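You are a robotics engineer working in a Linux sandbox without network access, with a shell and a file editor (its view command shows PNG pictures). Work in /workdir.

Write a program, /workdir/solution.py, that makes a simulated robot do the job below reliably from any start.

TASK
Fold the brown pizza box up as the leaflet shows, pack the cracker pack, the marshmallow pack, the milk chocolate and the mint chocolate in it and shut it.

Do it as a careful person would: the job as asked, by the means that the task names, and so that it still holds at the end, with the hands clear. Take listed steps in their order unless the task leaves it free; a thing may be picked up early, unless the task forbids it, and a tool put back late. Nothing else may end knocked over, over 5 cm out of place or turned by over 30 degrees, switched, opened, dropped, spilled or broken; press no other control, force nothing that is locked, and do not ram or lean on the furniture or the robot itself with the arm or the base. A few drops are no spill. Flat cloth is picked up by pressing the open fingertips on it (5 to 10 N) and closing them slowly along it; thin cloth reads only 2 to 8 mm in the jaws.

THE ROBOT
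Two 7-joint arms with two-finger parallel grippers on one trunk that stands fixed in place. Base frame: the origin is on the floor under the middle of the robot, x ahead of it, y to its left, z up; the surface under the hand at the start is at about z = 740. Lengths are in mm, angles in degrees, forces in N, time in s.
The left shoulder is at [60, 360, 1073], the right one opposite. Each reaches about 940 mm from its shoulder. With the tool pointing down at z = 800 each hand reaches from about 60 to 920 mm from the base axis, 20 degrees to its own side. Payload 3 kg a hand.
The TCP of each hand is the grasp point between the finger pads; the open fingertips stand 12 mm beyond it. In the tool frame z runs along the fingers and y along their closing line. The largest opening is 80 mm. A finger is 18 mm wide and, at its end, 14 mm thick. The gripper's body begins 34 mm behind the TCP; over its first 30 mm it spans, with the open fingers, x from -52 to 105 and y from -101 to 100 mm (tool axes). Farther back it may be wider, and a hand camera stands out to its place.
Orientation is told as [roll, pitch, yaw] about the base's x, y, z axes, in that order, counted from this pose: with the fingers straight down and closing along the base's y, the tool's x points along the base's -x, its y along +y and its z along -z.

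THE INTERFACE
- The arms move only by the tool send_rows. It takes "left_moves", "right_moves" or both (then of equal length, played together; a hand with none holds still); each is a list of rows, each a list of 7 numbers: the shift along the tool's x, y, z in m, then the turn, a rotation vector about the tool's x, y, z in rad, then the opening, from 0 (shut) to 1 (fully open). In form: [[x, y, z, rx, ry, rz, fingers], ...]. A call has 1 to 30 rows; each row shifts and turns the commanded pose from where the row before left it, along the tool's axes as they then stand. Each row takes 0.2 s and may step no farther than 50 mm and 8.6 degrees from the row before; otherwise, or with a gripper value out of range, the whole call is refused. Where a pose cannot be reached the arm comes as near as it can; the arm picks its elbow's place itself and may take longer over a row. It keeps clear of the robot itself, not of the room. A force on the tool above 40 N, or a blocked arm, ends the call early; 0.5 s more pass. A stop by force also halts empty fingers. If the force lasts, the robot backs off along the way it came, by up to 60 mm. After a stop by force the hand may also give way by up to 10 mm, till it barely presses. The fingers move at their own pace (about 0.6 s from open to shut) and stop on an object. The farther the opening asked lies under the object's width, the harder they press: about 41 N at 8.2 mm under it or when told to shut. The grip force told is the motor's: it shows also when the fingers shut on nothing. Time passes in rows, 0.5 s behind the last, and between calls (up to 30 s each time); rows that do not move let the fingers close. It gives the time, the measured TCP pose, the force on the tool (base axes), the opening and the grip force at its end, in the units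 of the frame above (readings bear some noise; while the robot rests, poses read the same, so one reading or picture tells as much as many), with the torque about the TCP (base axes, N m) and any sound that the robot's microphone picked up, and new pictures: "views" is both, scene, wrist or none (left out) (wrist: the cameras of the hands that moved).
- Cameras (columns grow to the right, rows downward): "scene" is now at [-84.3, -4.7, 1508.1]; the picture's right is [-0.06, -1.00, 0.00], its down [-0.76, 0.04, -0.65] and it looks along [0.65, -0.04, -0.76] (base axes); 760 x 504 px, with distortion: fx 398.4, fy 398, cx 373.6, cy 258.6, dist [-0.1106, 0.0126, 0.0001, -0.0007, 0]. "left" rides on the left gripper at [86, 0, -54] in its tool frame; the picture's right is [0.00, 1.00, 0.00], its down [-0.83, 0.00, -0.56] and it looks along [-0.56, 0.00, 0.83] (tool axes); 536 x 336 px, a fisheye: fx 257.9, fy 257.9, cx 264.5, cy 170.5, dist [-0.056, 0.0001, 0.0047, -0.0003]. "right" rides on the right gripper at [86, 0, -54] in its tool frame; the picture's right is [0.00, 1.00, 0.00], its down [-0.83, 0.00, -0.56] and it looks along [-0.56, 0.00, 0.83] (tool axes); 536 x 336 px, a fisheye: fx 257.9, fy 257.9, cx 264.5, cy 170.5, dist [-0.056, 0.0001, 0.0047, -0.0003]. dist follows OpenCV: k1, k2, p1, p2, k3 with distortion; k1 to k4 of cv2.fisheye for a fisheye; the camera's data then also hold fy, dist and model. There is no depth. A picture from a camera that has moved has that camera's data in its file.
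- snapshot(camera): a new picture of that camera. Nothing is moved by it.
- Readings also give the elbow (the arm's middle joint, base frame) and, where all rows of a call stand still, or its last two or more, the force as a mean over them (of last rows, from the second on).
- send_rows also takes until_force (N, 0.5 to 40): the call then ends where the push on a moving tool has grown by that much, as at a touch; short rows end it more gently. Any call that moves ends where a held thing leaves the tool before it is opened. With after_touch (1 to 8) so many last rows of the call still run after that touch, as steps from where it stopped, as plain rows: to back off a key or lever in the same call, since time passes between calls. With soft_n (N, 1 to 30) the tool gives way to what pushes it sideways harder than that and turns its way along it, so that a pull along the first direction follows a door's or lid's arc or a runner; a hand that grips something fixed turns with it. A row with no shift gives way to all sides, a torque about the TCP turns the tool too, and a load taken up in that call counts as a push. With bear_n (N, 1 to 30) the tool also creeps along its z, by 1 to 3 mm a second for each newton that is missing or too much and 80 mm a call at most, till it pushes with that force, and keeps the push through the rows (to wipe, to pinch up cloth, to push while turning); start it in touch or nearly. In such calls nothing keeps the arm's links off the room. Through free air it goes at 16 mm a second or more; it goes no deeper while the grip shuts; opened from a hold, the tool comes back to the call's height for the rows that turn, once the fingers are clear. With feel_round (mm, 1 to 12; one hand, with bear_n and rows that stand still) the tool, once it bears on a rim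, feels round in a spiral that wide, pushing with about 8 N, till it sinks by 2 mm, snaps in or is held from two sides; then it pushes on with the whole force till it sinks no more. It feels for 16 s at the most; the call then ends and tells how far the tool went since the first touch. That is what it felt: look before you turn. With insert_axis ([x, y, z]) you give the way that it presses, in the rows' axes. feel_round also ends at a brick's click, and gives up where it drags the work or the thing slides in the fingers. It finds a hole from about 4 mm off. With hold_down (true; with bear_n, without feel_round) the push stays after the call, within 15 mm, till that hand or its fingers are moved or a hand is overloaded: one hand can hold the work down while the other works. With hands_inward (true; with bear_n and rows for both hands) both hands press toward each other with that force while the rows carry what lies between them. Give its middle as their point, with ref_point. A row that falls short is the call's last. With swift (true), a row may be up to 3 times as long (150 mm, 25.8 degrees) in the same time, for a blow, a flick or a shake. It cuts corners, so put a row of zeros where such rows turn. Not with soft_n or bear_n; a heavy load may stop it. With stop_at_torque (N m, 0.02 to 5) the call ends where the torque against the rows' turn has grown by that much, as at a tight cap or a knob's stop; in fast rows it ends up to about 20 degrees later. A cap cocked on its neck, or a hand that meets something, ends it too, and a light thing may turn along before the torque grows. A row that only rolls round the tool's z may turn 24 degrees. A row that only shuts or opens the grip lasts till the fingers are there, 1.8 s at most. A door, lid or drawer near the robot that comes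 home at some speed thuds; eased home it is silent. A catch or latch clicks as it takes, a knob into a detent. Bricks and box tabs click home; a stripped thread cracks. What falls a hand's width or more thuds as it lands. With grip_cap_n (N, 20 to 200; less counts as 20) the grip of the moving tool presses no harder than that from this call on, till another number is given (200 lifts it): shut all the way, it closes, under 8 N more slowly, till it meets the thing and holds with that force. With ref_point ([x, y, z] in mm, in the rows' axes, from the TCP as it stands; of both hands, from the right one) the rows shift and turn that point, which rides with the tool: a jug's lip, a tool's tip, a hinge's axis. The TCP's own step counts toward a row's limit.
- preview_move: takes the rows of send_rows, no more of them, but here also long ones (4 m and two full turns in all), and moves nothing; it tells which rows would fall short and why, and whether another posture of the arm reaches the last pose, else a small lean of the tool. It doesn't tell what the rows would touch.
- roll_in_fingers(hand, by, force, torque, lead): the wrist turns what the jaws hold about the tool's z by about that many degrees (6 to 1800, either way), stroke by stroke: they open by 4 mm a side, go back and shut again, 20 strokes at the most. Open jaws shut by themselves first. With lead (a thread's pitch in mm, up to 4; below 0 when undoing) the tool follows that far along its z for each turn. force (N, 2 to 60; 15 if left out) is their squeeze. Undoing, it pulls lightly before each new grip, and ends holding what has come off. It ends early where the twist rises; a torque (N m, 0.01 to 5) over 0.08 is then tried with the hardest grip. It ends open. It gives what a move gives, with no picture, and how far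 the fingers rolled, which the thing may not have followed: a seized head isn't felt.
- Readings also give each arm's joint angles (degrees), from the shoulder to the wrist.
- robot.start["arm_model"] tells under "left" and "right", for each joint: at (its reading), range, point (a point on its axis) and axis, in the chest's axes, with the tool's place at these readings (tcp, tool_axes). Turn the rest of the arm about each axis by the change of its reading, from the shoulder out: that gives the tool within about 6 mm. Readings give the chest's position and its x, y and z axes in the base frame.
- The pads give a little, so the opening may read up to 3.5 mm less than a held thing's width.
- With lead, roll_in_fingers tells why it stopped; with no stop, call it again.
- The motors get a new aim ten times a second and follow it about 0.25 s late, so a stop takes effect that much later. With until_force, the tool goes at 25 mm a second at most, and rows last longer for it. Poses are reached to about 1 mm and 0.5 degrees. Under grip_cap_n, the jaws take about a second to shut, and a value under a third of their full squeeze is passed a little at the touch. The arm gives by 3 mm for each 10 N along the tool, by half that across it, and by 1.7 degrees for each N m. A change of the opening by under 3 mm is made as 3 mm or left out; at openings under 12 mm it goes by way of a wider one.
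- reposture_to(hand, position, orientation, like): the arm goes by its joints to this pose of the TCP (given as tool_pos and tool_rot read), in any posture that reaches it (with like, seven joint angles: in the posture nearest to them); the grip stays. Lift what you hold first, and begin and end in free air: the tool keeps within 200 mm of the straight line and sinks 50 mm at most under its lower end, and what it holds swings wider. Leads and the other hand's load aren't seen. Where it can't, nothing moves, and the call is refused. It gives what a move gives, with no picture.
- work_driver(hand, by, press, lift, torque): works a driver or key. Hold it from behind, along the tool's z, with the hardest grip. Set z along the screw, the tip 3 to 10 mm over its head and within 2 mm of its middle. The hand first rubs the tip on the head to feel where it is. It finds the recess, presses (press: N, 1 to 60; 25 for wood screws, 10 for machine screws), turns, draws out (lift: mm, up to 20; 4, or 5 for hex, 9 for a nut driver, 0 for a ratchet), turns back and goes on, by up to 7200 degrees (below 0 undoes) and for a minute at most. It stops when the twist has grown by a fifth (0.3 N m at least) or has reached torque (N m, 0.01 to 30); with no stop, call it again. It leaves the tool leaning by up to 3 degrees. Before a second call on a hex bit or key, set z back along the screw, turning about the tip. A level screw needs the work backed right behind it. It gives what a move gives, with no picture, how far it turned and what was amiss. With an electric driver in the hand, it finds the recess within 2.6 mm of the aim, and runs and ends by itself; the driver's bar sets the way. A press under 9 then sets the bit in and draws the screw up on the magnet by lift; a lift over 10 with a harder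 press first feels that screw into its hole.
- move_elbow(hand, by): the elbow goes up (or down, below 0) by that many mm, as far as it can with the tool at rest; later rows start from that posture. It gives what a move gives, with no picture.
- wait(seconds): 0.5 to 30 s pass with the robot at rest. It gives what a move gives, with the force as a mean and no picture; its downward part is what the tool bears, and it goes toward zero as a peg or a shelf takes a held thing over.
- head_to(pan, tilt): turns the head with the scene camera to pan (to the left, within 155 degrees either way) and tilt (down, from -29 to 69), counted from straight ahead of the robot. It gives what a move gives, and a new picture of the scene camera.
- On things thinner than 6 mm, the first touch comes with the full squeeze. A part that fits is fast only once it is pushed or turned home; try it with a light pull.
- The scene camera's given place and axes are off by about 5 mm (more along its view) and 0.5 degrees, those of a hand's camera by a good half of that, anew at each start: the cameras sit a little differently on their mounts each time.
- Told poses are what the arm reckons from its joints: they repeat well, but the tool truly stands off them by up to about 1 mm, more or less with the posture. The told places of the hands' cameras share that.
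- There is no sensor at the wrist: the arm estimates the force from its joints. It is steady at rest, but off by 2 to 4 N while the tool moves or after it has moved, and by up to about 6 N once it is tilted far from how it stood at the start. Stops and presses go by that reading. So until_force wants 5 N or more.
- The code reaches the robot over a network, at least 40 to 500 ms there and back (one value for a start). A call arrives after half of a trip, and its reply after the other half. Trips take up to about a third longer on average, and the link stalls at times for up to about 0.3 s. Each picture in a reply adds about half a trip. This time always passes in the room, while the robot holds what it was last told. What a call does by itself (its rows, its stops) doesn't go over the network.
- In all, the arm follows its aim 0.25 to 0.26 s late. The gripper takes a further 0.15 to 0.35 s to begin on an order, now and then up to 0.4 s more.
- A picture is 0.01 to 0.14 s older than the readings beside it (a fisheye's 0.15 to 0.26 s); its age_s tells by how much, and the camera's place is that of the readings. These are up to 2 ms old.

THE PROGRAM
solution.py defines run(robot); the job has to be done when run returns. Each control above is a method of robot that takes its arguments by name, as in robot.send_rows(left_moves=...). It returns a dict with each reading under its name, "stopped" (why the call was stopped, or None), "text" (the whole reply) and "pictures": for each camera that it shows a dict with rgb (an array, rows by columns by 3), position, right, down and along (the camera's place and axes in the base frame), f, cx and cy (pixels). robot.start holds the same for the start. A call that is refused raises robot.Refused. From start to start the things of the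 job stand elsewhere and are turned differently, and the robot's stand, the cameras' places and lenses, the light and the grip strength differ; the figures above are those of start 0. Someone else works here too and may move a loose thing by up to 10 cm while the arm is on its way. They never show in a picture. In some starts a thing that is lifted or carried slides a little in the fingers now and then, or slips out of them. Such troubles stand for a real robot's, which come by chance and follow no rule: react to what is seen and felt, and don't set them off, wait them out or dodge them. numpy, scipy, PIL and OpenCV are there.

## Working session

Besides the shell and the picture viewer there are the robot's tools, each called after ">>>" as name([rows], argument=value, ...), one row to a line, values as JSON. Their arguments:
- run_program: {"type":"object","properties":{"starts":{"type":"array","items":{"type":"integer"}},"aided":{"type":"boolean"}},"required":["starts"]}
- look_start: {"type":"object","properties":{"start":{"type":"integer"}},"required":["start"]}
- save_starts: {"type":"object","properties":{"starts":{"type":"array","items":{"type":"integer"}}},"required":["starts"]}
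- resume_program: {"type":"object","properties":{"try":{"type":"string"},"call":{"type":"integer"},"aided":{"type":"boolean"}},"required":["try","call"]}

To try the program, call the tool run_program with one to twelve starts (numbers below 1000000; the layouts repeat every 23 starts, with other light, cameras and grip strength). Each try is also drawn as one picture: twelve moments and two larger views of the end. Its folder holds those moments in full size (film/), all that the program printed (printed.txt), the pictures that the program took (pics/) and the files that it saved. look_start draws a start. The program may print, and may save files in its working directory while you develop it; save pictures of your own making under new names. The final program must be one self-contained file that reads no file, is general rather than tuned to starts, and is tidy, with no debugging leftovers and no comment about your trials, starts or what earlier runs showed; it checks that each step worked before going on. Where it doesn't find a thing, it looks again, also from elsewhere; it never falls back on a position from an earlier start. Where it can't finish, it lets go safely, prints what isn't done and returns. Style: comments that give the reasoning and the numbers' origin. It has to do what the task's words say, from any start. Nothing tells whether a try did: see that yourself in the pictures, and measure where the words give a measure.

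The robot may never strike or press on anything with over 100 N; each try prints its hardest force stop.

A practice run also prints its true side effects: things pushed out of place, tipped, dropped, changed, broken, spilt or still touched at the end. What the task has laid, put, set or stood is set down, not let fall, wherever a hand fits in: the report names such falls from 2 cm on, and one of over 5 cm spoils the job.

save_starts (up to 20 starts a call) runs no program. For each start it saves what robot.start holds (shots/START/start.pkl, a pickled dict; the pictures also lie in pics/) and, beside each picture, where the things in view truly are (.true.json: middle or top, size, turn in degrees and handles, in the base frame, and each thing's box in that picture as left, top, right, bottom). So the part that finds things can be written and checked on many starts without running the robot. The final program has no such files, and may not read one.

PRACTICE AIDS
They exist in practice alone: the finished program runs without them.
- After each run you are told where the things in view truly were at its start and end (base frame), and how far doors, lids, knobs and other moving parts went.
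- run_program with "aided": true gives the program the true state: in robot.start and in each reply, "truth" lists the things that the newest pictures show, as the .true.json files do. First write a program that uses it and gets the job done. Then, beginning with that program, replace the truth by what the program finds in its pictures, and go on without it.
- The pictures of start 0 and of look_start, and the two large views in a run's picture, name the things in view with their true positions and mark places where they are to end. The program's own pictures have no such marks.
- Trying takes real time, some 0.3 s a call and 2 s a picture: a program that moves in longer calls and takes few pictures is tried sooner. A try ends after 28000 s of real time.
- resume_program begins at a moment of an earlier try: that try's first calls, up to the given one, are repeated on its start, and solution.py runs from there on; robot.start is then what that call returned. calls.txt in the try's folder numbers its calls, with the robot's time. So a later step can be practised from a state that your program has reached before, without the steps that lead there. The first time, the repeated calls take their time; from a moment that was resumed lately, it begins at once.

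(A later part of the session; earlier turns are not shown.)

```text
truly, at the start (base frame, mm): brown pizza box middle [507.0, -164.0, 741.0], turned -113.0 degrees; cracker pack middle [822.0, 71.0, 751.0], turned 51.0 degrees; brown pizza box inside top [509.0, -164.0, 743.0], turned -113.0 degrees; marshmallow pack middle [701.0, 135.0, 752.0], turned -178.0 degrees; milk chocolate middle [547.0, 24.0, 748.0], turned -66.0 degrees; mint chocolate middle [528.0, 121.0, 748.0], turned -133.0 degrees; brown pizza box back wall middle [607.0, -206.0, 741.0], turned to -0.0 degrees (shut 90.0, open 0.0); brown pizza box right back ear middle [566.0, -300.0, 741.0], turned to 0.0 degrees (shut 90.0, open 0.0); brown pizza box right lid wing middle [668.0, -332.0, 741.0], turned to 0.0 degrees (shut 90.0, open 0.0); brown pizza box lid middle [702.0, -245.0, 741.0], turned to 0.0 degrees (shut 90.0, open 0.0); brown pizza box right side middle [467.0, -259.0, 741.0], turned to 0.0 degrees (shut 90.0, open 0.0); brown pizza box left back ear middle [646.0, -110.0, 741.0], turned to 0.0 degrees (shut 90.0, open 0.0); brown pizza box left lid wing middle [741.0, -161.0, 741.0], turned to 0.0 degrees (shut 90.0, open 0.0); brown pizza box left side middle [547.0, -68.0, 741.0], turned to -0.0 degrees (shut 90.0, open 0.0); brown pizza box lid flap middle [792.0, -284.0, 741.0], turned to 0.0 degrees (shut 90.0, open 0.0); brown pizza box front wall middle [407.0, -122.0, 741.0], turned to -0.0 degrees (shut 90.0, open 0.0)
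truly, at the end (base frame, mm): brown pizza box middle [443.0, -119.0, 741.0], turned -91.0 degrees; brown pizza box inside top [445.0, -119.0, 743.0], turned -91.0 degrees; brown pizza box right lid wing middle [447.0, -194.0, 770.0], turned to 89.1 degrees (shut 90.0, open 0.0); brown pizza box right side middle [442.0, -198.0, 766.0], turned to 89.3 degrees (shut 90.0, open 0.0); brown pizza box lid middle [450.0, -119.0, 789.0], turned to 93.0 degrees (shut 90.0, open 0.0); brown pizza box wall top middle [362.0, -118.0, 790.0], turned to 84.8 degrees (shut 90.0, open 0.0); brown pizza box back wall middle [528.0, -120.0, 766.0], turned to 87.4 degrees (shut 90.0, open 0.0); brown pizza box lid flap middle [370.0, -118.0, 769.0], turned to 86.6 degrees (shut 90.0, open 0.0); brown pizza box inner wall middle [366.0, -118.0, 766.0], turned to 94.3 degrees (shut 90.0, open 0.0); brown pizza box front wall middle [359.0, -118.0, 766.0], turned to 89.4 degrees (shut 90.0, open 0.0); brown pizza box left lid wing middle [448.0, -47.0, 771.0], turned to 97.9 degrees (shut 90.0, open 0.0)
truly, parts that move: brown pizza box back wall turns from 90 (shut) to 0 (open) degrees: -0 at the start, -1.2 to 90.5 on the way, 87.4 at the end; brown pizza box right back ear turns from 90 (shut) to 0 (open) degrees: 0 at the start, -4.1 to 148.2 on the way, 89.5 at the end; brown pizza box right lid wing turns from 90 (shut) to 0 (open) degrees: 0 at the start, 0 to 155.2 on the way, 89.1 at the end; brown pizza box lid turns from 90 (shut) to 0 (open) degrees: 0 at the start, -1 to 93 on the way, 93 at the end; brown pizza box right side turns from 90 (shut) to 0 (open) degrees: 0 at the start, 0 to 137.9 on the way, 89.3 at the end; brown pizza box left back ear turns from 90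 (shut) to 0 (open) degrees: 0 at the start, -6.8 to 147.9 on the way, 89.5 at the end; brown pizza box left lid wing turns from 90 (shut) to 0 (open) degrees: 0 at the start, 0 to 169.7 on the way, 97.9 at the end; brown pizza box left side turns from 90 (shut) to 0 (open) degrees: -0 at the start, -0 to 139.2 on the way, 89.3 at the end
The box is folded, packed and shut.

start 218: the program ran to its end; ended at 811 s after 429 calls; force stops 1, the hardest at 40 N; side effects: none; picture: runs/069_start218/film.png
truly, at the start (base frame, mm): brown pizza box middle [598.0, -233.0, 741.0], turned -173.0 degrees; cracker pack middle [876.0, -17.0, 751.0], turned -52.0 degrees; brown pizza box inside top [598.0, -234.0, 743.0], turned -173.0 degrees; marshmallow pack middle [692.0, 80.0, 752.0], turned 121.0 degrees; milk chocolate middle [865.0, -150.0, 748.0], turned -175.0 degrees; mint chocolate middle [776.0, -96.0, 748.0], turned 95.0 degrees; brown pizza box right side middle [496.0, -246.0, 741.0], turned to 0.0 degrees (shut 90.0, open 0.0); brown pizza box right back ear middle [510.0, -353.0, 741.0], turned to 0.0 degrees (shut 90.0, open 0.0); brown pizza box back wall middle [612.0, -340.0, 741.0], turned to -0.0 degrees (shut 90.0, open 0.0); brown pizza box right front ear middle [482.0, -137.0, 741.0], turned to -0.0 degrees (shut 90.0, open 0.0); brown pizza box right lid wing middle [534.0, -457.0, 741.0], turned to 0.0 degrees (shut 90.0, open 0.0); brown pizza box front wall middle [584.0, -125.0, 741.0], turned to -0.0 degrees (shut 90.0, open 0.0); brown pizza box inner wall middle [577.0, -71.0, 741.0], turned to -0.0 degrees (shut 90.0, open 0.0); brown pizza box lid middle [625.0, -442.0, 741.0], turned to -0.0 degrees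 (shut 90.0, open 0.0); brown pizza box wall top middle [580.0, -98.0, 741.0], turned to -0.0 degrees (shut 90.0, open 0.0); brown pizza box left side middle [700.0, -219.0, 741.0], turned to -0.0 degrees (shut 90.0, open 0.0)
truly, at the end (base frame, mm): brown pizza box inside top [480.0, -173.0, 743.0], turned -90.0 degrees; brown pizza box right lid wing middle [482.0, -248.0, 770.0], turned to 88.2 degrees (shut 90.0, open 0.0); brown pizza box right side middle [478.0, -252.0, 766.0], turned to 89.3 degrees (shut 90.0, open 0.0); brown pizza box lid middle [485.0, -173.0, 788.0], turned to 93.4 degrees (shut 90.0, open 0.0); brown pizza box wall top middle [397.0, -173.0, 790.0], turned to 85.9 degrees (shut 90.0, open 0.0); brown pizza box lid flap middle [405.0, -173.0, 768.0], turned to 86.3 degrees (shut 90.0, open 0.0); brown pizza box inner wall middle [401.0, -173.0, 766.0], turned to 93.3 degrees (shut 90.0, open 0.0); brown pizza box front wall middle [394.0, -173.0, 766.0], turned to 89.4 degrees (shut 90.0, open 0.0); brown pizza box back wall middle [563.0, -173.0, 766.0], turned to 87.4 degrees (shut 90.0, open 0.0); brown pizza box left lid wing middle [482.0, -98.0, 770.0], turned to 88.4 degrees (shut 90.0, open 0.0); brown pizza box left side middle [478.0, -94.0, 766.0], turned to 89.3 degrees (shut 90.0, open 0.0)
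truly, parts that move: brown pizza box right side turns from 90 (shut) to 0 (open) degrees: 0 at the start, 0 to 140.8 on the way, 89.3 at the end; brown pizza box right back ear turns from 90 (shut) to 0 (open) degrees: 0 at the start, -9.9 to 148.3 on the way, 89.5 at the end; brown pizza box back wall turns from 90 (shut) to 0 (open) degrees: -0 at the start, -1.2 to 90.5 on the way, 87.4 at the end; brown pizza box right front ear turns from 90 (shut) to 0 (open) degrees: -0 at the start, -9.6 to 148.5 on the way, 89.6 at the end; brown pizza box right lid wing turns from 90 (shut) to 0 (open) degrees: 0 at the start, 0 to 154.6 on the way, 88.2 at the end; brown pizza box front wall turns from 90 (shut) to 0 (open) degrees: -0 at the start, -0 to 90.9 on the way, 89.4 at the end; brown pizza box inner wall turns from 90 (shut) to 0 (open) degrees: -0 at the start, -0.1 to 113.6 on the way, 93.3 at the end; brown pizza box lid turns from 90 (shut) to 0 (open) degrees: -0 at the start, -0.9 to 93.4 on the way, 93.4 at the end
The milk chocolate slipped out.
The box is folded, packed and shut.

start 219: the program ran to its end; ended at 615 s after 317 calls; force stops 1, the hardest at 40 N; side effects: none; picture: runs/069_start219/film.png
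truly, at the start (base frame, mm): brown pizza box middle [554.0, -113.0, 741.0], turned -139.0 degrees; cracker pack middle [813.0, -21.0, 751.0], turned -138.0 degrees; brown pizza box inside top [555.0, -115.0, 743.0], turned -139.0 degrees; marshmallow pack middle [694.0, 20.0, 752.0], turned -173.0 degrees; milk chocolate middle [639.0, 167.0, 748.0], turned -98.0 degrees; mint chocolate middle [547.0, 111.0, 748.0], turned -155.0 degrees; brown pizza box right side middle [476.0, -181.0, 741.0], turned to 0.0 degrees (shut 90.0, open 0.0); brown pizza box right back ear middle [547.0, -262.0, 741.0], turned to 0.0 degrees (shut 90.0, open 0.0); brown pizza box back wall middle [625.0, -195.0, 741.0], turned to -0.0 degrees (shut 90.0, open 0.0); brown pizza box right front ear middle [404.0, -98.0, 741.0], turned to -0.0 degrees (shut 90.0, open 0.0); brown pizza box left front ear middle [559.0, 37.0, 741.0], turned to -0.0 degrees (shut 90.0, open 0.0); brown pizza box right lid wing middle [624.0, -336.0, 741.0], turned to 0.0 degrees (shut 90.0, open 0.0); brown pizza box front wall middle [483.0, -32.0, 741.0], turned to -0.0 degrees (shut 90.0, open 0.0); brown pizza box lid middle [692.0, -273.0, 741.0], turned to 0.0 degrees (shut 90.0, open 0.0); brown pizza box left side middle [632.0, -46.0, 741.0], turned to 0.0 degrees (shut 90.0, open 0.0); brown pizza box left back ear middle [702.0, -127.0, 741.0], turned to 0.0 degrees (shut 90.0, open 0.0)
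truly, at the end (base frame, mm): brown pizza box middle [454.0, -55.0, 742.0], turned -89.0 degrees; cracker pack middle [652.0, 262.0, 759.0], turned -138.0 degrees; brown pizza box inside top [456.0, -55.0, 743.0], turned -89.0 degrees; marshmallow pack middle [765.0, 150.0, 752.0], turned -173.0 degrees; milk chocolate middle [652.0, 179.0, 748.0], turned -97.0 degrees; mint chocolate middle [557.0, 150.0, 748.0], turned -154.0 degrees; brown pizza box right side middle [456.0, -138.0, 765.0], turned to 81.1 degrees (shut 90.0, open 0.0); brown pizza box right back ear middle [539.0, -110.0, 769.0], turned to 83.4 degrees (shut 90.0, open 0.0); brown pizza box right front ear middle [372.0, -111.0, 770.0], turned to 84.7 degrees (shut 90.0, open 0.0); brown pizza box right lid wing middle [670.0, -126.0, 760.0], turned to 87.5 degrees (shut 90.0, open 0.0); leaflet middle [862.0, -431.0, 873.0], turned -135.0 degrees; brown pizza box inner wall middle [341.0, -58.0, 780.0], turned to 61.6 degrees (shut 90.0, open 0.0)
truly, parts that move: brown pizza box right side turns from 90 (shut) to 0 (open) degrees: 0 at the start, 0 to 139.2 on the way, 81.1 at the end; brown pizza box right back ear turns from 90 (shut) to 0 (open) degrees: 0 at the start, -6.7 to 148.2 on the way, 83.4 at the end; brown pizza box back wall turns from 90 (shut) to 0 (open) degrees: -0 at the start, -1.1 to 1 on the way, -0 at the end; brown pizza box right front ear turns from 90 (shut) to 0 (open) degrees: -0 at the start, -6.7 to 148.5 on the way, 84.7 at the end; brown pizza box left front ear turns from 90 (shut) to 0 (open) degrees: -0 at the start, -8.3 to 148.6 on the way, 87.9 at the end; brown pizza box right lid wing turns from 90 (shut) to 0 (open) degrees: 0 at the start, 0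 to 152.4 on the way, 87.5 at the end; brown pizza box front wall turns from 90 (shut) to 0 (open) degrees: -0 at the start, -0 to 91.1 on the way, 20.2 at the end; brown pizza box lid turns from 90 (shut) to 0 (open) degrees: 0 at the start, -1 to 0.4 on the way, 0.2 at the end
Letting go, since a finger came down on the card.
Letting go, since the jaws do not hold the card.
Letting go, since the jaws do not hold the card.
Stopped at folding the flap: it did not work in 3 goes.  Not done: folding the flap, packing, shutting the lid.
```

View /workdir/runs/069_start219/film.png

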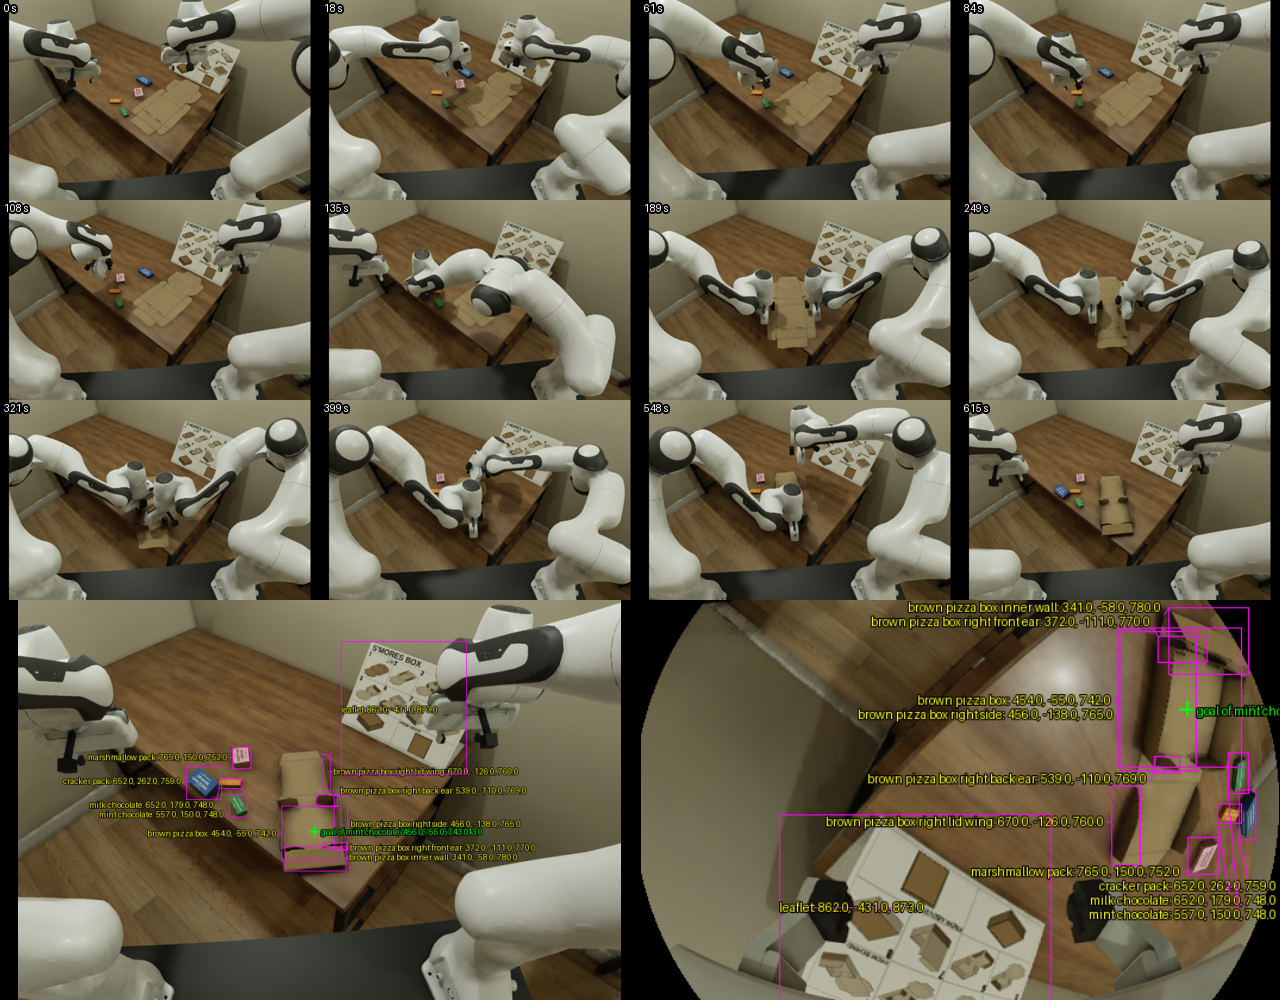

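View /workdir/runs/069_start209/film.png

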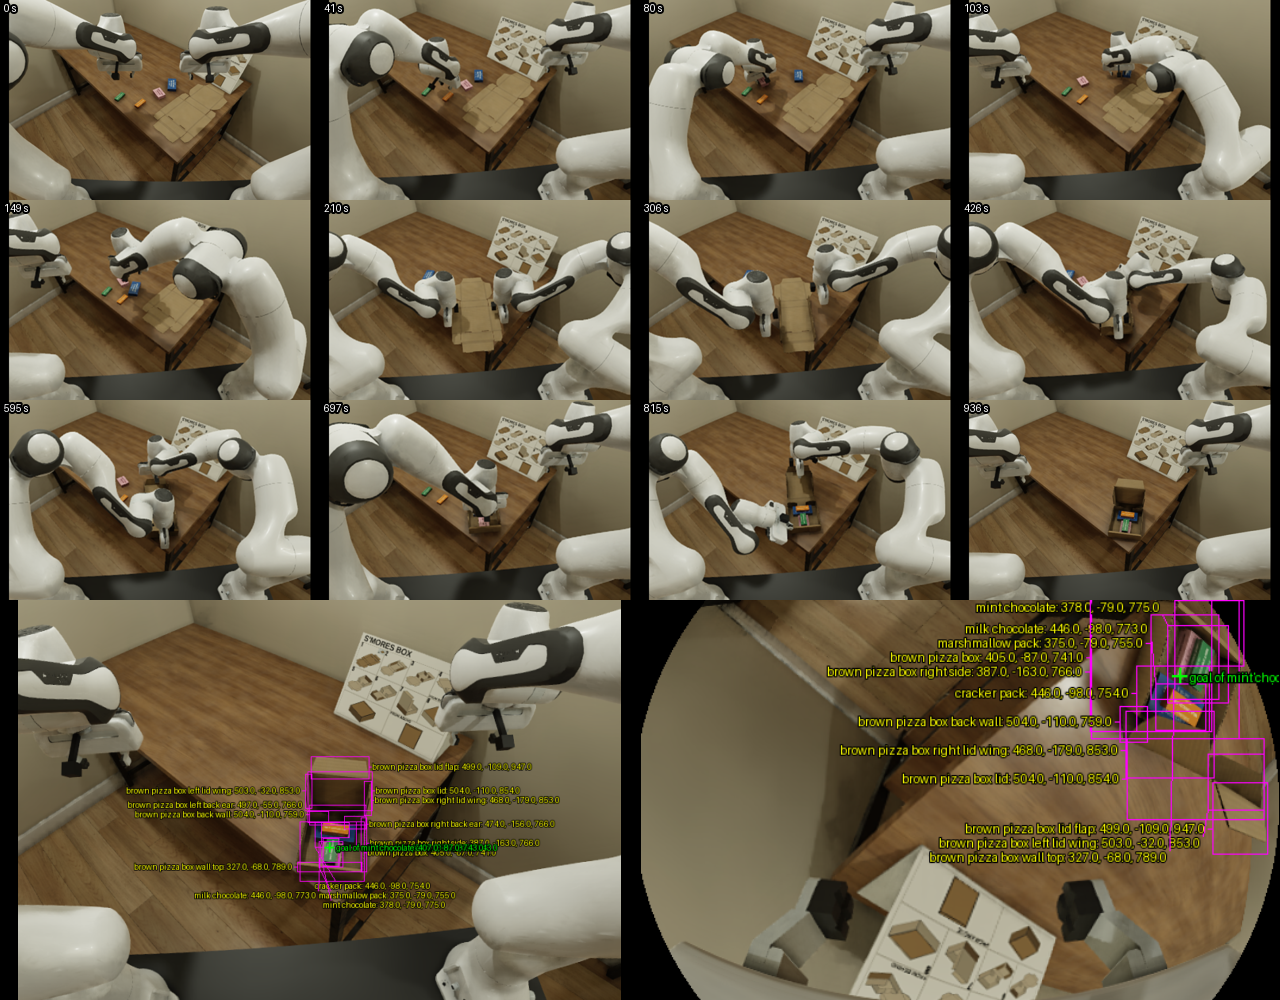

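```bash
cd /workdir; cat dev/p4.py
```

```text
# ---------------------------------------------------------------------------------------------------
# The job
# ---------------------------------------------------------------------------------------------------
# Where each pack goes, in this order: x, y, the direction of its length and the height of its underside.  The floor
# has no room for all four and the fingers, so the chocolates lie on the big packs, 43 mm high under a lid at 46.
# Then its bounds, which keep it clear of the wings (x = 73), the flap (y = -72), the ears and the other packs.
Place = namedtuple('Place', 'x y yaw level half_width front back')
PLACES = {'cracker pack': Place(0, 45, 0, 3, 70, 13.5, 78), 'marshmallow pack': Place(0, -26, 90, 3, 38, -69, 18),
          'milk chocolate': Place(0, 45, 0, 25, 70, 13.5, 78), 'mint chocolate': Place(0, -26, 90, 27, 70, -69, 78)}
OVER_WALLS = 64                     # the walls are 50 mm high, and a pack may sag in the jaws
SHUT = {'back': 87, 'lid': 93, 'flap': 86}
SPRUNG = {'back': 50, 'lid': 50, 'flap': 55}        # a lid whose flap has not caught
ASIDE = {hand: Pose(vec(470, -400 * k, TABLE_Z + 300), DOWN, 80) for hand, k in SIDE.items()}


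class Job:
    def __init__(self, robot):
        self.robot, self.arms = robot, Arms(robot)
        self.mounts = {camera: np.zeros(6) for camera in ('scene', *HANDS)}
        self.card = {}              # the card's colour in each camera
        self.box = self.table = self.places = None
        self.folds = {}             # the angle of each crease that is not flat
        self.packs = {}             # the frame under each pack
        self.packed = set()
        self.views = []

    def insist(self, act, has_worked, goes=3):
        """Repeats a step till it is seen to have worked.  Each go starts from what the last look showed."""
        for _ in range(goes):
            try:
                act()
            except Trouble as trouble:
                print(f'Letting go, since {trouble}.')
                self.let_go()
            if has_worked():
                return
        raise Trouble(f'it did not work in {goes} goes')

    # ---- Moving ----

    def go(self, hand, *poses, **options):
        """One hand through poses in the box frame."""
        self.arms.move({hand: [self.box.pose(pose) for pose in poses]}, **options)

    def go_together(self, hands, at, *points, **options):
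        """The hands through the poses at(hand, *point) in the box frame."""
        self.arms.move({hand: [self.box.pose(at(hand, *point)) for point in points] for hand in hands}, **options)

    def rise(self, hands, height):
        lifts = {hand: TABLE_Z + height - self.arms.aim[hand].p[2] for hand in hands}
        with contextlib.suppress(OutOfReach):       # as near as it gets is high enough
            self.arms.move({hand: [raised(self.arms.aim[hand], up)] for hand, up in lifts.items() if up > 1})

    def fly(self, hand, pose, elbow_out=True):
        """To a high pose in the base frame, well above all that lies on the table."""
        self.rise([hand], 160)
        if not self.arms.reposture(hand, pose, elbow_out):
            # A long turn of the wrist may be refused; by way of the hand's place at the side it is two short ones.
            self.rise([hand], 260)
            self.arms.reposture(hand, ASIDE[hand], False)
            if not self.arms.reposture(hand, pose, elbow_out):
                self.arms.move({hand: [pose]})

    def stand_aside(self, *hands):
        """Out of the other hand's way and of the scene camera's view."""
        for hand in hands:
            if np.linalg.norm(self.arms.aim[hand].p - ASIDE[hand].p) > 5:
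                self.fly(hand, ASIDE[hand], elbow_out=False)

    def let_go(self):
        """Sets down a pack, opens the hands wide, since folded card springs after them, and draws them out.
        Fingers that are shut on nothing stay so, lest they shove the box."""
        hand, self.arms.carrying = self.arms.carrying, None
        if hand:
            self.arms.lower(hand, raised(self.arms.aim[hand], TABLE_Z + 18 - self.arms.aim[hand].p[2]), 10)
        opened = {hand: self.arms.aim[hand]._replace(opening=80 * (self.arms.opening(hand) > 1)) for hand in HANDS}
        self.arms.move({hand: [pose] for hand, pose in opened.items()}, rows=3, grip_cap_n=200)
        with contextlib.suppress(Trouble):
            self.arms.move({hand: [drawn_back(pose, 50 * (pose.p[2] < TABLE_Z + 200))] for hand, pose in opened.items()}, 10)

    def feel_table(self, poses):
        """How much higher to aim poses whose fingertips touch the table by reckoning, so that they truly do.  The
        reckoning is off by up to 1.7 mm and a stretched arm stays 2 mm above its aim: too much for card of 3 mm."""
        def heights():
            return {hand: self.arms.measured(hand).p[2] - self.box.pose(pose).p[2] for hand, pose in poses.items()}

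        self.go_together(poses, lambda hand, up: raised(poses[hand], up), (4.5,), step=20)
        lag = {hand: height - 4.5 for hand, height in heights().items()}
        self.go_together(poses, lambda hand, up: raised(poses[hand], up - lag[hand]), (-0.5,), step=0.7)
        if max(heights().values()) > 2.5:
            raise Trouble('a finger came down on the card')
        return {hand: height - lag[hand] for hand, height in heights().items()}

    def check_pinch(self, hands, thickness=3):
        if any(abs(self.arms.opening(hand) - thickness) > 1 + thickness / 4 for hand in hands):
            raise Trouble('the jaws do not hold the card')

    def clamp(self, pose, thickness=9.5):
        """The left hand takes a wall; the finished front wall has three layers."""
        self.go('left', drawn_back(pose, 90), drawn_back(pose, 60))
        self.go('left', pose, step=15)
        self.go('left', pose._replace(opening=0), rows=2)
        self.check_pinch(['left'], thickness)

    def set_box(self, frame):
        """Notes a new place of the box, and so of what is packed in it."""
        self.packs.update({name: self.box.carry(self.packs[name], frame) for name in self.packed})
        self.box = frame

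    def drag(self, pose, goal):
        self.arms.move({'left': [frame.pose(pose._replace(opening=0)) for frame in between_frames(self.box, goal, 10)[1:]]})
        self.set_box(goal)

    def keep_place(self, place, anyway=False):
        """Brings the box back if it has got far from the place where the arms reach it, or too near to a loose pack."""
        crowded = any(self.gap(name, finger_room(self.box)) < 3 for name in self.packs.keys() - self.packed)
        if anyway or crowded or apart(self.box, place, 100) > 35:
            if self.angle('left side') > 70:
                pose = hand_at((-FLOOR_X, 0, 20), -Z, -Y, 34)
                self.clamp(pose, 3)
                self.drag(pose, place)
                self.go('left', pose, rows=2)
            elif max(map(self.angle, PANELS)) < 10:
                self.carry(place)
            self.look()

    # ---- Seeing ----

    def view(self, camera):
        return View(camera, self.robot.snapshot(camera=camera)['pictures'][camera], self.mounts[camera])

    def find_blank(self):
        """Finds the flat blank with the scene camera, turning the head if need be."""
        self.stand_aside(*HANDS)
        for pan, tilt in ((-5, 50), (-25, 55), (15, 45)):
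            self.robot.head_to(pan=pan, tilt=tilt)
            scene = self.view('scene')
            frame = search_box([scene], Frame(550, -50, TABLE_Z, -90), {}, 300, range(-120, 121, 3))
            frame, _, counts = fit_box([scene], frame, {}, reach=12)
            if share_met(counts) > 0.4:
                return scene, frame
        raise Trouble('the blank is nowhere to be seen')

    def calibrate(self, frame):
        """The cameras sit up to 11 mm off their told places.  Two views from each hand, turned 120 degrees against
        each other, tell these errors apart from the blank's place."""
        x, y, _ = frame.out((0, 40, 0))
        views = []
        for ahead, yaw in ((-80, 30), (60, 150)):
            poses = {hand: Pose(vec(min(x, 560) + ahead, y - 170 * k, TABLE_Z + 190), turn(Z, k * yaw) @ DOWN, 80)
                     for hand, k in SIDE.items()}
            if views:
                self.arms.move({hand: [pose] for hand, pose in poses.items()})
            else:
                for hand, pose in poses.items():
                    self.fly(hand, pose)
            self.arms.wait(0.5)
            views += [self.view(hand) for hand in HANDS]
        frame = search_box(views, frame, {}, 120, range(-30, 31, 2))
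        mounts = {hand: np.zeros(6) for hand in HANDS}
        for reach in (12, 7):
            frame, _, counts = fit_box(views, frame, {}, mounts=mounts, reach=reach)
        self.mounts.update(mounts)
        return views, frame, share_met(counts)

    def survey(self):
        """Calibrates the cameras on the blank and finds the table's corner and the packs."""
        for _ in range(3):
            self.mounts = {camera: np.zeros(6) for camera in self.mounts}
            scene, rough = self.find_blank()
            views, self.box, share = self.calibrate(rough)
            if share < 0.5 or apart(rough, self.box) > 40:      # hidden, or moved between the pictures
                continue
            self.mounts['scene'][:3] = (self.box.origin - rough.origin) @ scene.told_axes
            scene.remount(self.mounts['scene'])
            self.box, _, _ = fit_box(views + [scene], self.box, {}, mounts=self.mounts)
            self.card = {view.name: card_colour(view, self.box) for view in views + [scene]}
            self.table = next(filter(None, (find_table(view, self.box) for view in [scene] + views)), None)
            if self.table:
                self.places = plan_places(self.table)
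                self.find_packs(PACKS, scene)
                return
        raise Trouble('the blank or the table was not made out')

    def find_packs(self, names, scene=None):
        """Seeks the packs all over the table: with the scene camera, then from above with the left hand's."""
        missing = list(names)
        for spot in (None, (520, 150), (700, 250), (680, -30)):
            if spot:
                self.fly('left', Pose(vec(*spot, TABLE_Z + 240), turn(Z, -30) @ DOWN, 80), elbow_out=False)
                view = self.view('left')
            elif scene:
                view = scene
            else:
                self.stand_aside(*HANDS)
                view = self.view('scene')
            for name in list(missing):
                found = find_pack(view, self.card[view.name], name, Frame(680, 50, TABLE_Z, 0), 420, 2)
                if found:
                    self.packs[name] = Frame(*found.origin[:2], top_at(found.origin, self.supports()), found.yaw)
                    missing.remove(name)
            if not missing:
                return
            self.stand_aside('right')
        raise Trouble('not found: ' + ', '.join(missing))

    def flat_in(self, view, name):
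        """The frame of a pack that lies flat near the camera, or None.  One picture does not tell a pack's height,
        so it is taken to lie on whatever is under it."""
        last, supports = self.packs[name], self.supports()
        for level in sorted({TABLE_Z} | {frame.origin[2] + size[2] for frame, size in supports}):
            found = find_pack(view, self.card[view.name], name, Frame(*last.origin[:2], level, last.yaw), 170)
            if found and np.linalg.norm((found.origin - view.eye)[:2]) < 220 and top_at(found.origin, supports) == level:
                return Frame(*found.origin, last.yaw + wrap(found.yaw - last.yaw, 180))
        return None

    def see_packs(self, hand):
        """Brings up to date the loose packs that lie flat near the hand's camera.  Gives those that it sees."""
        view = self.view(hand)
        loose = [name for name, last in self.packs.items() if name not in self.packed and not last.tilt]
        seen = {name: found for name in loose if (found := self.flat_in(view, name))}
        self.packs.update(seen)
        return seen

    def look_round(self, name):
        """Finds a pack that may have fallen askew, from four sides.  If it is not there, seeks it all over the table."""
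        around = Frame(*self.packs[name].origin[:2], TABLE_Z, 0)
        hand = min(HANDS, key=lambda hand: np.linalg.norm(SHOULDER[hand] - around.origin))
        self.stand_aside(*set(HANDS) - {hand})
        views = []
        for twist in (75, -5, -85, -165):           # most of joint 7's range
            side = turn(Z, -SIDE[hand] * twist) @ unit((SHOULDER[hand] - around.origin) * (1, 1, 0))
            pose = within_reach(hand, hand_at(around.origin + 25 * side + 140 * Z, -Z, side, 80))
            if views:
                self.arms.move({hand: [pose]})
            else:
                self.fly(hand, pose, elbow_out=False)
            views.append(self.view(hand))
        flat = list(filter(None, (self.flat_in(view, name) for view in views)))
        found = flat[0].toward(flat[2], 0.5) if len(flat) > 2 else fit_pack(views, self.card[hand], name, around)
        if not found:
            return self.find_packs([name])
        level = top_at(found.origin, self.supports())
        askew = found.tilt > 10 or found.origin[2] > level + 10
        self.packs[name] = found if askew else Frame(*found.origin[:2], level, found.yaw)

    def views_from_above(self, hands, up=0):
        """Takes the hands to their lookouts.  One that is out of reach of it looks from as near to it as it gets."""
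        self.rise(hands, 120)
        goals = {hand: within_reach(hand, self.box.pose(raised(lookout(hand), up))) for hand in hands}
        self.arms.move({hand: [hand_at(goal.p - TIP * Z, -Z, self.arms.aim[hand].R[:, 0], 80)] for hand, goal in goals.items()})
        for hand, goal in goals.items():
            self.fly(hand, goal)
        return [self.view(hand) for hand in hands]

    def look(self, hands=HANDS):
        """Finds the box anew with the hands' cameras; failing that, all over the table and with the scene camera too."""
        self.stand_aside(*set(HANDS) - set(hands))
        with contextlib.suppress(Trouble):
            self.views = self.views_from_above(hands)
            if self.locate():
                return
        self.stand_aside(*HANDS)
        self.views = [self.view('scene')] + self.views_from_above(hands, 70)
        if not self.locate(reach=270, turns=100):
            raise Trouble('the box is not to be seen')

    def locate(self, enough=0.25, reach=120, turns=45):
        """Fits the box to the views, both from where it should be and from where a search finds it.  Says whether
        it meets enough of the marks: over half at the right place and with the right creases, a fifth at a wrong one."""
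        found = search_box(self.views, self.box, self.folds, reach, range(-turns, turns + 1, 2))
        frame, share = best_fit(self.views, (self.box, found), self.folds)
< truncated lines 275-630 >
... 90) for hand, name in ears.items()}
        self.keep_place(self.places[0])
        self.go_together(HANDS, clear, (135, 75))
        self.go_together(HANDS, as_found, (34, 80))
        self.go_together(HANDS, as_found, (34,), step=12)
        self.go_together(HANDS, as_found, (0,), rows=2)
        self.check_pinch(HANDS)
        for hand in HANDS:
            self.go(hand, *[at(hand, angle, 0) for angle in np.linspace(found[hand], 148, 20)])
            self.check_pinch([hand])
            self.folds[ears[hand]] = 86
        self.arms.wait(3)
        self.go_together(HANDS, at, *[(angle, 0) for angle in range(140, 99, -8)])
        self.go_together(HANDS, at, (100, 26), rows=2)
        self.go_together(HANDS, at, (100, 26, 58))
        self.go_together(HANDS, clear, (125, 75))

    def fold_ears(self):
        def has_worked():
            self.look()
            return min([self.measure(name) for name in ears.values()]) > 70

        for left, right in (('front', 'back'), ('back', 'front')):
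            ears = {'left': f'left {left} ear', 'right': f'right {right} ear'}
            self.insist(lambda: self.turn_ears(ears), has_worked)

    def hold_down(self):
        """The right hand presses on the lid with about 20 N, leaning out of the left hand's way."""
        def at(z):
            return hand_at((0, 215, z + FINGER_X * sin(35)), -Z * cos(35) - X * sin(35), X, 80)
        self.go('right', at(90), at(12))
        self.go('right', at(-4), step=4)

    def lift_front(self):
        """From beyond the table's edge, the left hand pushes on the free end of the front wall's strip and swings
        it up about the crease at the floor."""
        def at(y, z, lean=0):
            return corner_at(vec(0, y, z), -Y, lean)

        def on_arc(angle, push):
            return at(-FLOOR_Y - 98 * cos(angle) + push, 99 * sin(angle) - 5, -np.clip(0.55 * (angle - 55), 0, 25))

        self.go('left', at(TIP_Y - 10, 90), at(TIP_Y - 10, 20))
        self.go('left', at(TIP_Y - 10, -8), step=8)
        self.go('left', at(TIP_Y + 4, -8), step=2)
        self.go('left', at(TIP_Y + 7, 18), step=3)
        self.go('left', *[on_arc(angle, 5 if angle < 62 else 7) for angle in range(18, 100, 3)])
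        self.arms.wait(3)
        self.go('left', *[on_arc(angle, -2) for angle in range(95, 44, -6)], at(-170, 110))
        self.folds['front'] = 55

    def crease_top(self):
        """Pinches the inner wall and bends the strip at the first of its two close creases.  Left to itself the
        second one takes all the bend, and the tabs then miss their slots.  A push along the wall keeps it straight."""
        def at(front, top, inner, push=0, opening=0, along=22):
            ways = [vec(0, -cos(angle), sin(angle)) for angle in np.cumsum((front, top, inner))]
            return hand_at(vec(0, -FLOOR_Y, HALF) + vec(WALL - push, 7, along) @ ways, -ways[2], -X, opening)

        def through(*keys):
            self.go('left', *[at(*point) for a, b in zip(keys, keys[1:]) for point in np.linspace(a, b, 6)[1:]])

        found = self.angle('front'), 2, 1, 0
        self.go('left', at(*found, 60, 75))
        self.go('left', at(*found, 60), step=12)
        self.go('left', at(*found), rows=2)
        self.check_pinch(['left'])
        through(found, (82, 6, 4, 2), (82, 14, 8, 5), (80, 32, 8, 5), (62, 55, 8, 4), (40, 88, 4, 3))
        self.folds.update(front=66, top=58)
        self.arms.wait(3)
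        through((40, 88, 4, 3), (48, 54, 0, 0))
        self.go('left', at(48, 54, 0, 0, 30), rows=2)
        self.go('left', at(48, 42, 0, 0, 30, 65), step=15)

    def roll_in(self):
        """The open left hand rolls the inner wall over the ears with its inner finger, while its outer finger backs
        the front wall; then the jaws shut on both."""
        def at(y, z, opening, lean=0):              # y and z are the outer pad's
            across = Y * cos(lean) - Z * sin(lean)
            return hand_at(vec(0, y, z) + opening / 2 * across, np.cross(across, X), -X, opening)

        def through(*points):
            for point in points:
                self.go('left', at(*point), step=3, rows=4)

        if self.angle('inner') < 30:
            # The inner wall has to press the ears down, and so draw the sides upright, before the front wall
            # is upright: else that gets between the sides and blocks them.
            self.go('left', at(-189, 125, 40), at(-189, 80, 40), at(-130, 80, 40))
            through((-118, 74, 40), (-110.5, 57.5, 38, -8), (-103, 41, 36, -15), (-89, 39, 38, -15), (-89, 41, 45, -5))
        else:                                       # it has been in before, and now hangs over the ears like a hook
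            self.go('left', at(-170, 100, 42, -40), at(-150, 28, 42, -40))
            through((-104, 36, 42, -40), (-88, 41, 42, -40), (-88, 42, 44, -20), (-90, 43, 46))
        through((-89, 34, 45))
        self.rise(['right'], 110)                   # from here on the jaws hold the wall against themselves
        through((-88, 27, 40), (-88, 18, 32), (-90, 20, 33, 8), (-90, 12, 33, 8))
        for _ in range(4):
            # Leaning inward, the inner pad lifts the tabs over the floor.
            through((-89, 11.5, 23, 8), (-89, 11, 17, 8), (-87.5, 11, 14))
            # The palm, 46 mm above the tips, then bears on the wall with 10 N, so that the tabs drop into their slots
            # as the jaws shut.  With the pads off the card again, it presses them home with 20 N.
            through((-87.5, 2, 14), (-80.5, 2, 0), (-89, 2, 17), (-91, -3, 21))
            if self.arms.clicks >= 2:
                break
        self.folds.update({'front': 90, 'top': 86, 'inner': 94, 'left side': 89, 'right side': 89,
                           'left front ear': 90, 'right front ear': 90})
        self.go('left', at(-120, 12, 75), rows=2)
        self.go('left', at(-105, 100, 80))

    def end_overhangs(self):
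        """Whether the fingers can get down at the strip's end while its crease lies on the table."""
        end = self.box.out([(x, TIP_Y + 7, 0) for x in (-FINGER_Y, FINGER_Y)])
        return on_table(self.table, end).max() < -6 and on_table(self.table, self.box.out(-FLOOR_Y * Y)) > 8

    def fold_front(self):
        def act():
            self.keep_place(self.places[0], anyway=self.angle('front') < 30 and not self.end_overhangs())
            self.hold_down()
            if self.angle('front') < 30:
                self.lift_front()
            if self.angle('top') < 30:
                self.crease_top()
            self.roll_in()

        def has_worked():
            # The tabs click as they lock.  Should that go unheard, the pictures decide: they meet over half of the
            # locked wall's marks, and a quarter if it has sprung out again.
            self.look()
            if self.angle('inner') > 80:
                if self.arms.clicks >= 2 or share_met(fit_box(self.views, self.box, self.folds)[2], ['top', 'inner']) > 0.5:
                    return True
                self.folds.update(front=55, top=52, inner=62)
                self.locate()
            self.measure('front')
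            return False

        self.insist(act, has_worked, 4)

    def fold_flap(self):
        """The flap gets only half a crease: the lid has no catch but the flap's spring against the front wall.
        The left hand holds the box against the push, and draws it to where the right hand reaches."""
        def act():
            self.go('right', corner_at(vec(60, 230, 200), X))
            self.clamp(pose)
            if self.angle('flap') < flap.enough:
                self.drag(pose, self.places[1])
                self.go('right', corner_at(vec(0, 300, 130), Y, -6, -1))
                self.raise_rims(flap)
                self.go('right', corner_at(vec(100, 220, 180), Y, -6, -1))
            self.drag(pose, self.places[2])
            self.go('left', pose, rows=2)

        flap, pose = Rims({'right': 'flap'}, 0 * Y, FLAP_Y, RIM, 94, 2, 36), front_clamp()
        self.insist(act, lambda: self.rims_stand(flap))

    # ---- Packing ----

    def lies_packed(self, name):
        self.look(['left'])
        place = PLACES[name]
        x, y, z = self.box.into(self.packs[name].out(corners(name))).T
        return (abs(x).max() < place.half_width and place.front < y.min() and y.max() < place.back
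                and z.max() < place.level + PACKS[name][2] + 3)

    def pack(self):
        for name in PLACES:
            self.insist(lambda: self.move_pack(name, standing_box(self.box), True), lambda: self.lies_packed(name), 8)
            self.packed.add(name)

    # ---- Shutting ----

    def raise_back(self):
        """Pinches the flap and pulls the lid up by it, so that the back wall's crease bends and not the lid's."""
        def pinch(back, flap, opening=0, along=18):
            slope = back + flap
            return hand_at(on_flap(back, 0, flap, along), -vec(0, cos(slope), sin(slope)), X, opening)

        def above(y, z, opening):
            return hand_at((0, y, z), -Z, X, opening)

        def through(*keys):
            self.go('right', *[pinch(*point) for a, b in zip(keys, keys[1:]) for point in np.linspace(a, b, 12)[1:]])

        self.go('right', above(FLAP_Y + 13, 80, 34))
        self.go('right', above(FLAP_Y + 13, 16, 34), step=15)
        self.go('right', above(FLAP_Y, 20, 34), step=4)
        self.go('right', above(FLAP_Y, 20, 0))
        self.check_pinch(['right'])
        through((0, 90), (35, 52), (92, 47))
        self.check_pinch(['right'])
        self.folds.update(back=35, lid=5)
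        self.arms.wait(2)
        through((92, 47), (34, 52))
        self.go('right', pinch(34, 52, 80), rows=2)
        self.go('right', pinch(34, 52, 80, -5), step=8)

    def lower_lid(self):
        """The right hand's rear finger pushes the lid over, while the left hand holds the light box by a corner."""
        def behind(back, lid, along):
            if back + lid >= 90:
                return rear_finger_at(on_lid(back, lid, along, -HALF))
            return rear_finger_at(on_lid(back, lid, LID + HALF, -HALF) - np.interp(back + lid, (45, 75), (5, 13.5)) * Z)

        def press(z, out=0):
            across = -X * cos(51) - Z * sin(51)
            return hand_at(vec(-73.5 - out, -87, z) - FINGER_X * across, X * sin(51) - Z * cos(51), across)

        def through(*keys):
            self.go('right', *[behind(*point) for a, b in zip(keys, keys[1:]) for point in np.linspace(a, b, 12)])

        self.go('left', press(70), press(58))
        self.go('left', press(45), step=3)
        start, bent = (self.angle('back') - 2, self.angle('lid') - 5, 147), self.angle('lid') + 3
        if self.arms.aim['right'].p[2] > TABLE_Z + 200:         # it comes from a look, not from the flap
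            self.go('right', raised(behind(*start), 90))
            self.go('right', behind(*start), step=12)
        # The back wall's crease gives first, till the wall meets the ears; the lid keeps what bend it had.
        through(start, (80, bent, 147), (90, max(bent, 17), 146), (91, max(bent, 47), 148))
        self.folds.update(SPRUNG)
        self.go('left', press(60), press(70, 50))
        self.go('right', *[behind(*point) for point in np.linspace((91, 47, 148), (90, 58, 145), 5)[1:]])

    def tuck_flap(self):
        """The right hand straddles the lid's end: its rear finger presses the lid down while its front finger bends
        the flap inside the front wall.  The left hand stands behind the back wall against that push."""
        def straddle(gape, flap, along=28, more=0):
            front = on_flap(86, 94 - gape, flap, along, -HALF)
            rear = min((on_lid(86, 94 - gape, d, -HALF) for d in range(50, 150)),
                       key=lambda point: abs(np.linalg.norm(point - front) - 80))
            _, y, z = rear - front
            return rear_finger_at(rear + more * Y, math.degrees(math.atan2(z, y)))

        def on_top(gape, along=100):
            return rear_finger_at(on_lid(86, 94 - gape, along, -HALF))

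        self.go('left', backstop(-170, 110, 110), backstop(-60, 110, 90), backstop(-25, 100, 32))
        self.go('left', backstop(-25, 87.5, 32), step=4)
        # The front finger comes from well above the flap: met edge on, that would be pushed straight.
        self.go('right', straddle(30, 10), step=6)
        keys = (30, 10, 28, 0), (30, 44, 28, 0), (21, 80, 28, 3), (18, 98, 28, 5), (13, 98, 28, 5), (9.5, 92, 22, 4)
        self.go('right', *[straddle(*point) for a, b in zip(keys, keys[1:]) for point in np.linspace(a, b, 8)[1:]])
        self.go('right', on_top(9.5), step=4)
        self.go('right', on_top(-2), step=2)
        self.arms.move({'right': [self.box.pose(on_top(30))], 'left': [self.box.pose(backstop(-25, 110, 40))]}, 6)
        self.arms.move({'right': [self.box.pose(on_top(60, 140))], 'left': [self.box.pose(backstop(-120, 120, 100))]})

    def shut(self):
        def act():
            if self.angle('back') < 20:
                self.keep_place(self.places[2])
                pose = front_clamp(-35, 35, 45)
                self.clamp(pose)
                self.raise_back()
                self.go('left', pose, rows=2)
                self.go('left', drawn_back(pose, 50))
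            if self.angle('back') + self.angle('lid') < 150:
                self.lower_lid()
            self.tuck_flap()

        def has_worked():
            self.rise(['right'], 250)               # clear of a lid that springs up
            if self.angle('lid') < 10:              # the go ended before the lid was bent
                self.look()
                return False
            self.folds.update(SHUT)
            self.views = self.views_from_above(HANDS)
            if not self.locate(enough=0.5):         # a sprung lid meets up to 0.4 of a shut one's marks
                if self.locate_by_pack():
                    return False
                self.look()
            return self.angle('back') + self.measure('lid') > 176

        self.look()
        self.insist(act, has_worked)


def run(robot):
    job = Job(robot)
    steps = [('finding the things', job.survey), ('setting out the blank', job.set_out),
             ('folding the sides', job.fold_sides), ('folding the ears', job.fold_ears),
             ('folding the front wall', job.fold_front), ('folding the wings', job.fold_wings),
             ('folding the flap', job.fold_flap), ('packing', job.pack), ('shutting the lid', job.shut)]
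    try:
        while steps:
            steps[0][1]()
            del steps[0]
        print('The box is folded, packed and shut.')
    except Exception as trouble:                    # whatever went wrong, the hands have to let go
        print(f'Stopped at {steps[0][0]}: {trouble}.  Not done: {", ".join(name for name, _ in steps)}.')
    try:
        job.let_go()
        job.stand_aside(*HANDS)
    except (Trouble, robot.Refused) as trouble:
        print(f'The hands could not be drawn back: {trouble}.')
```

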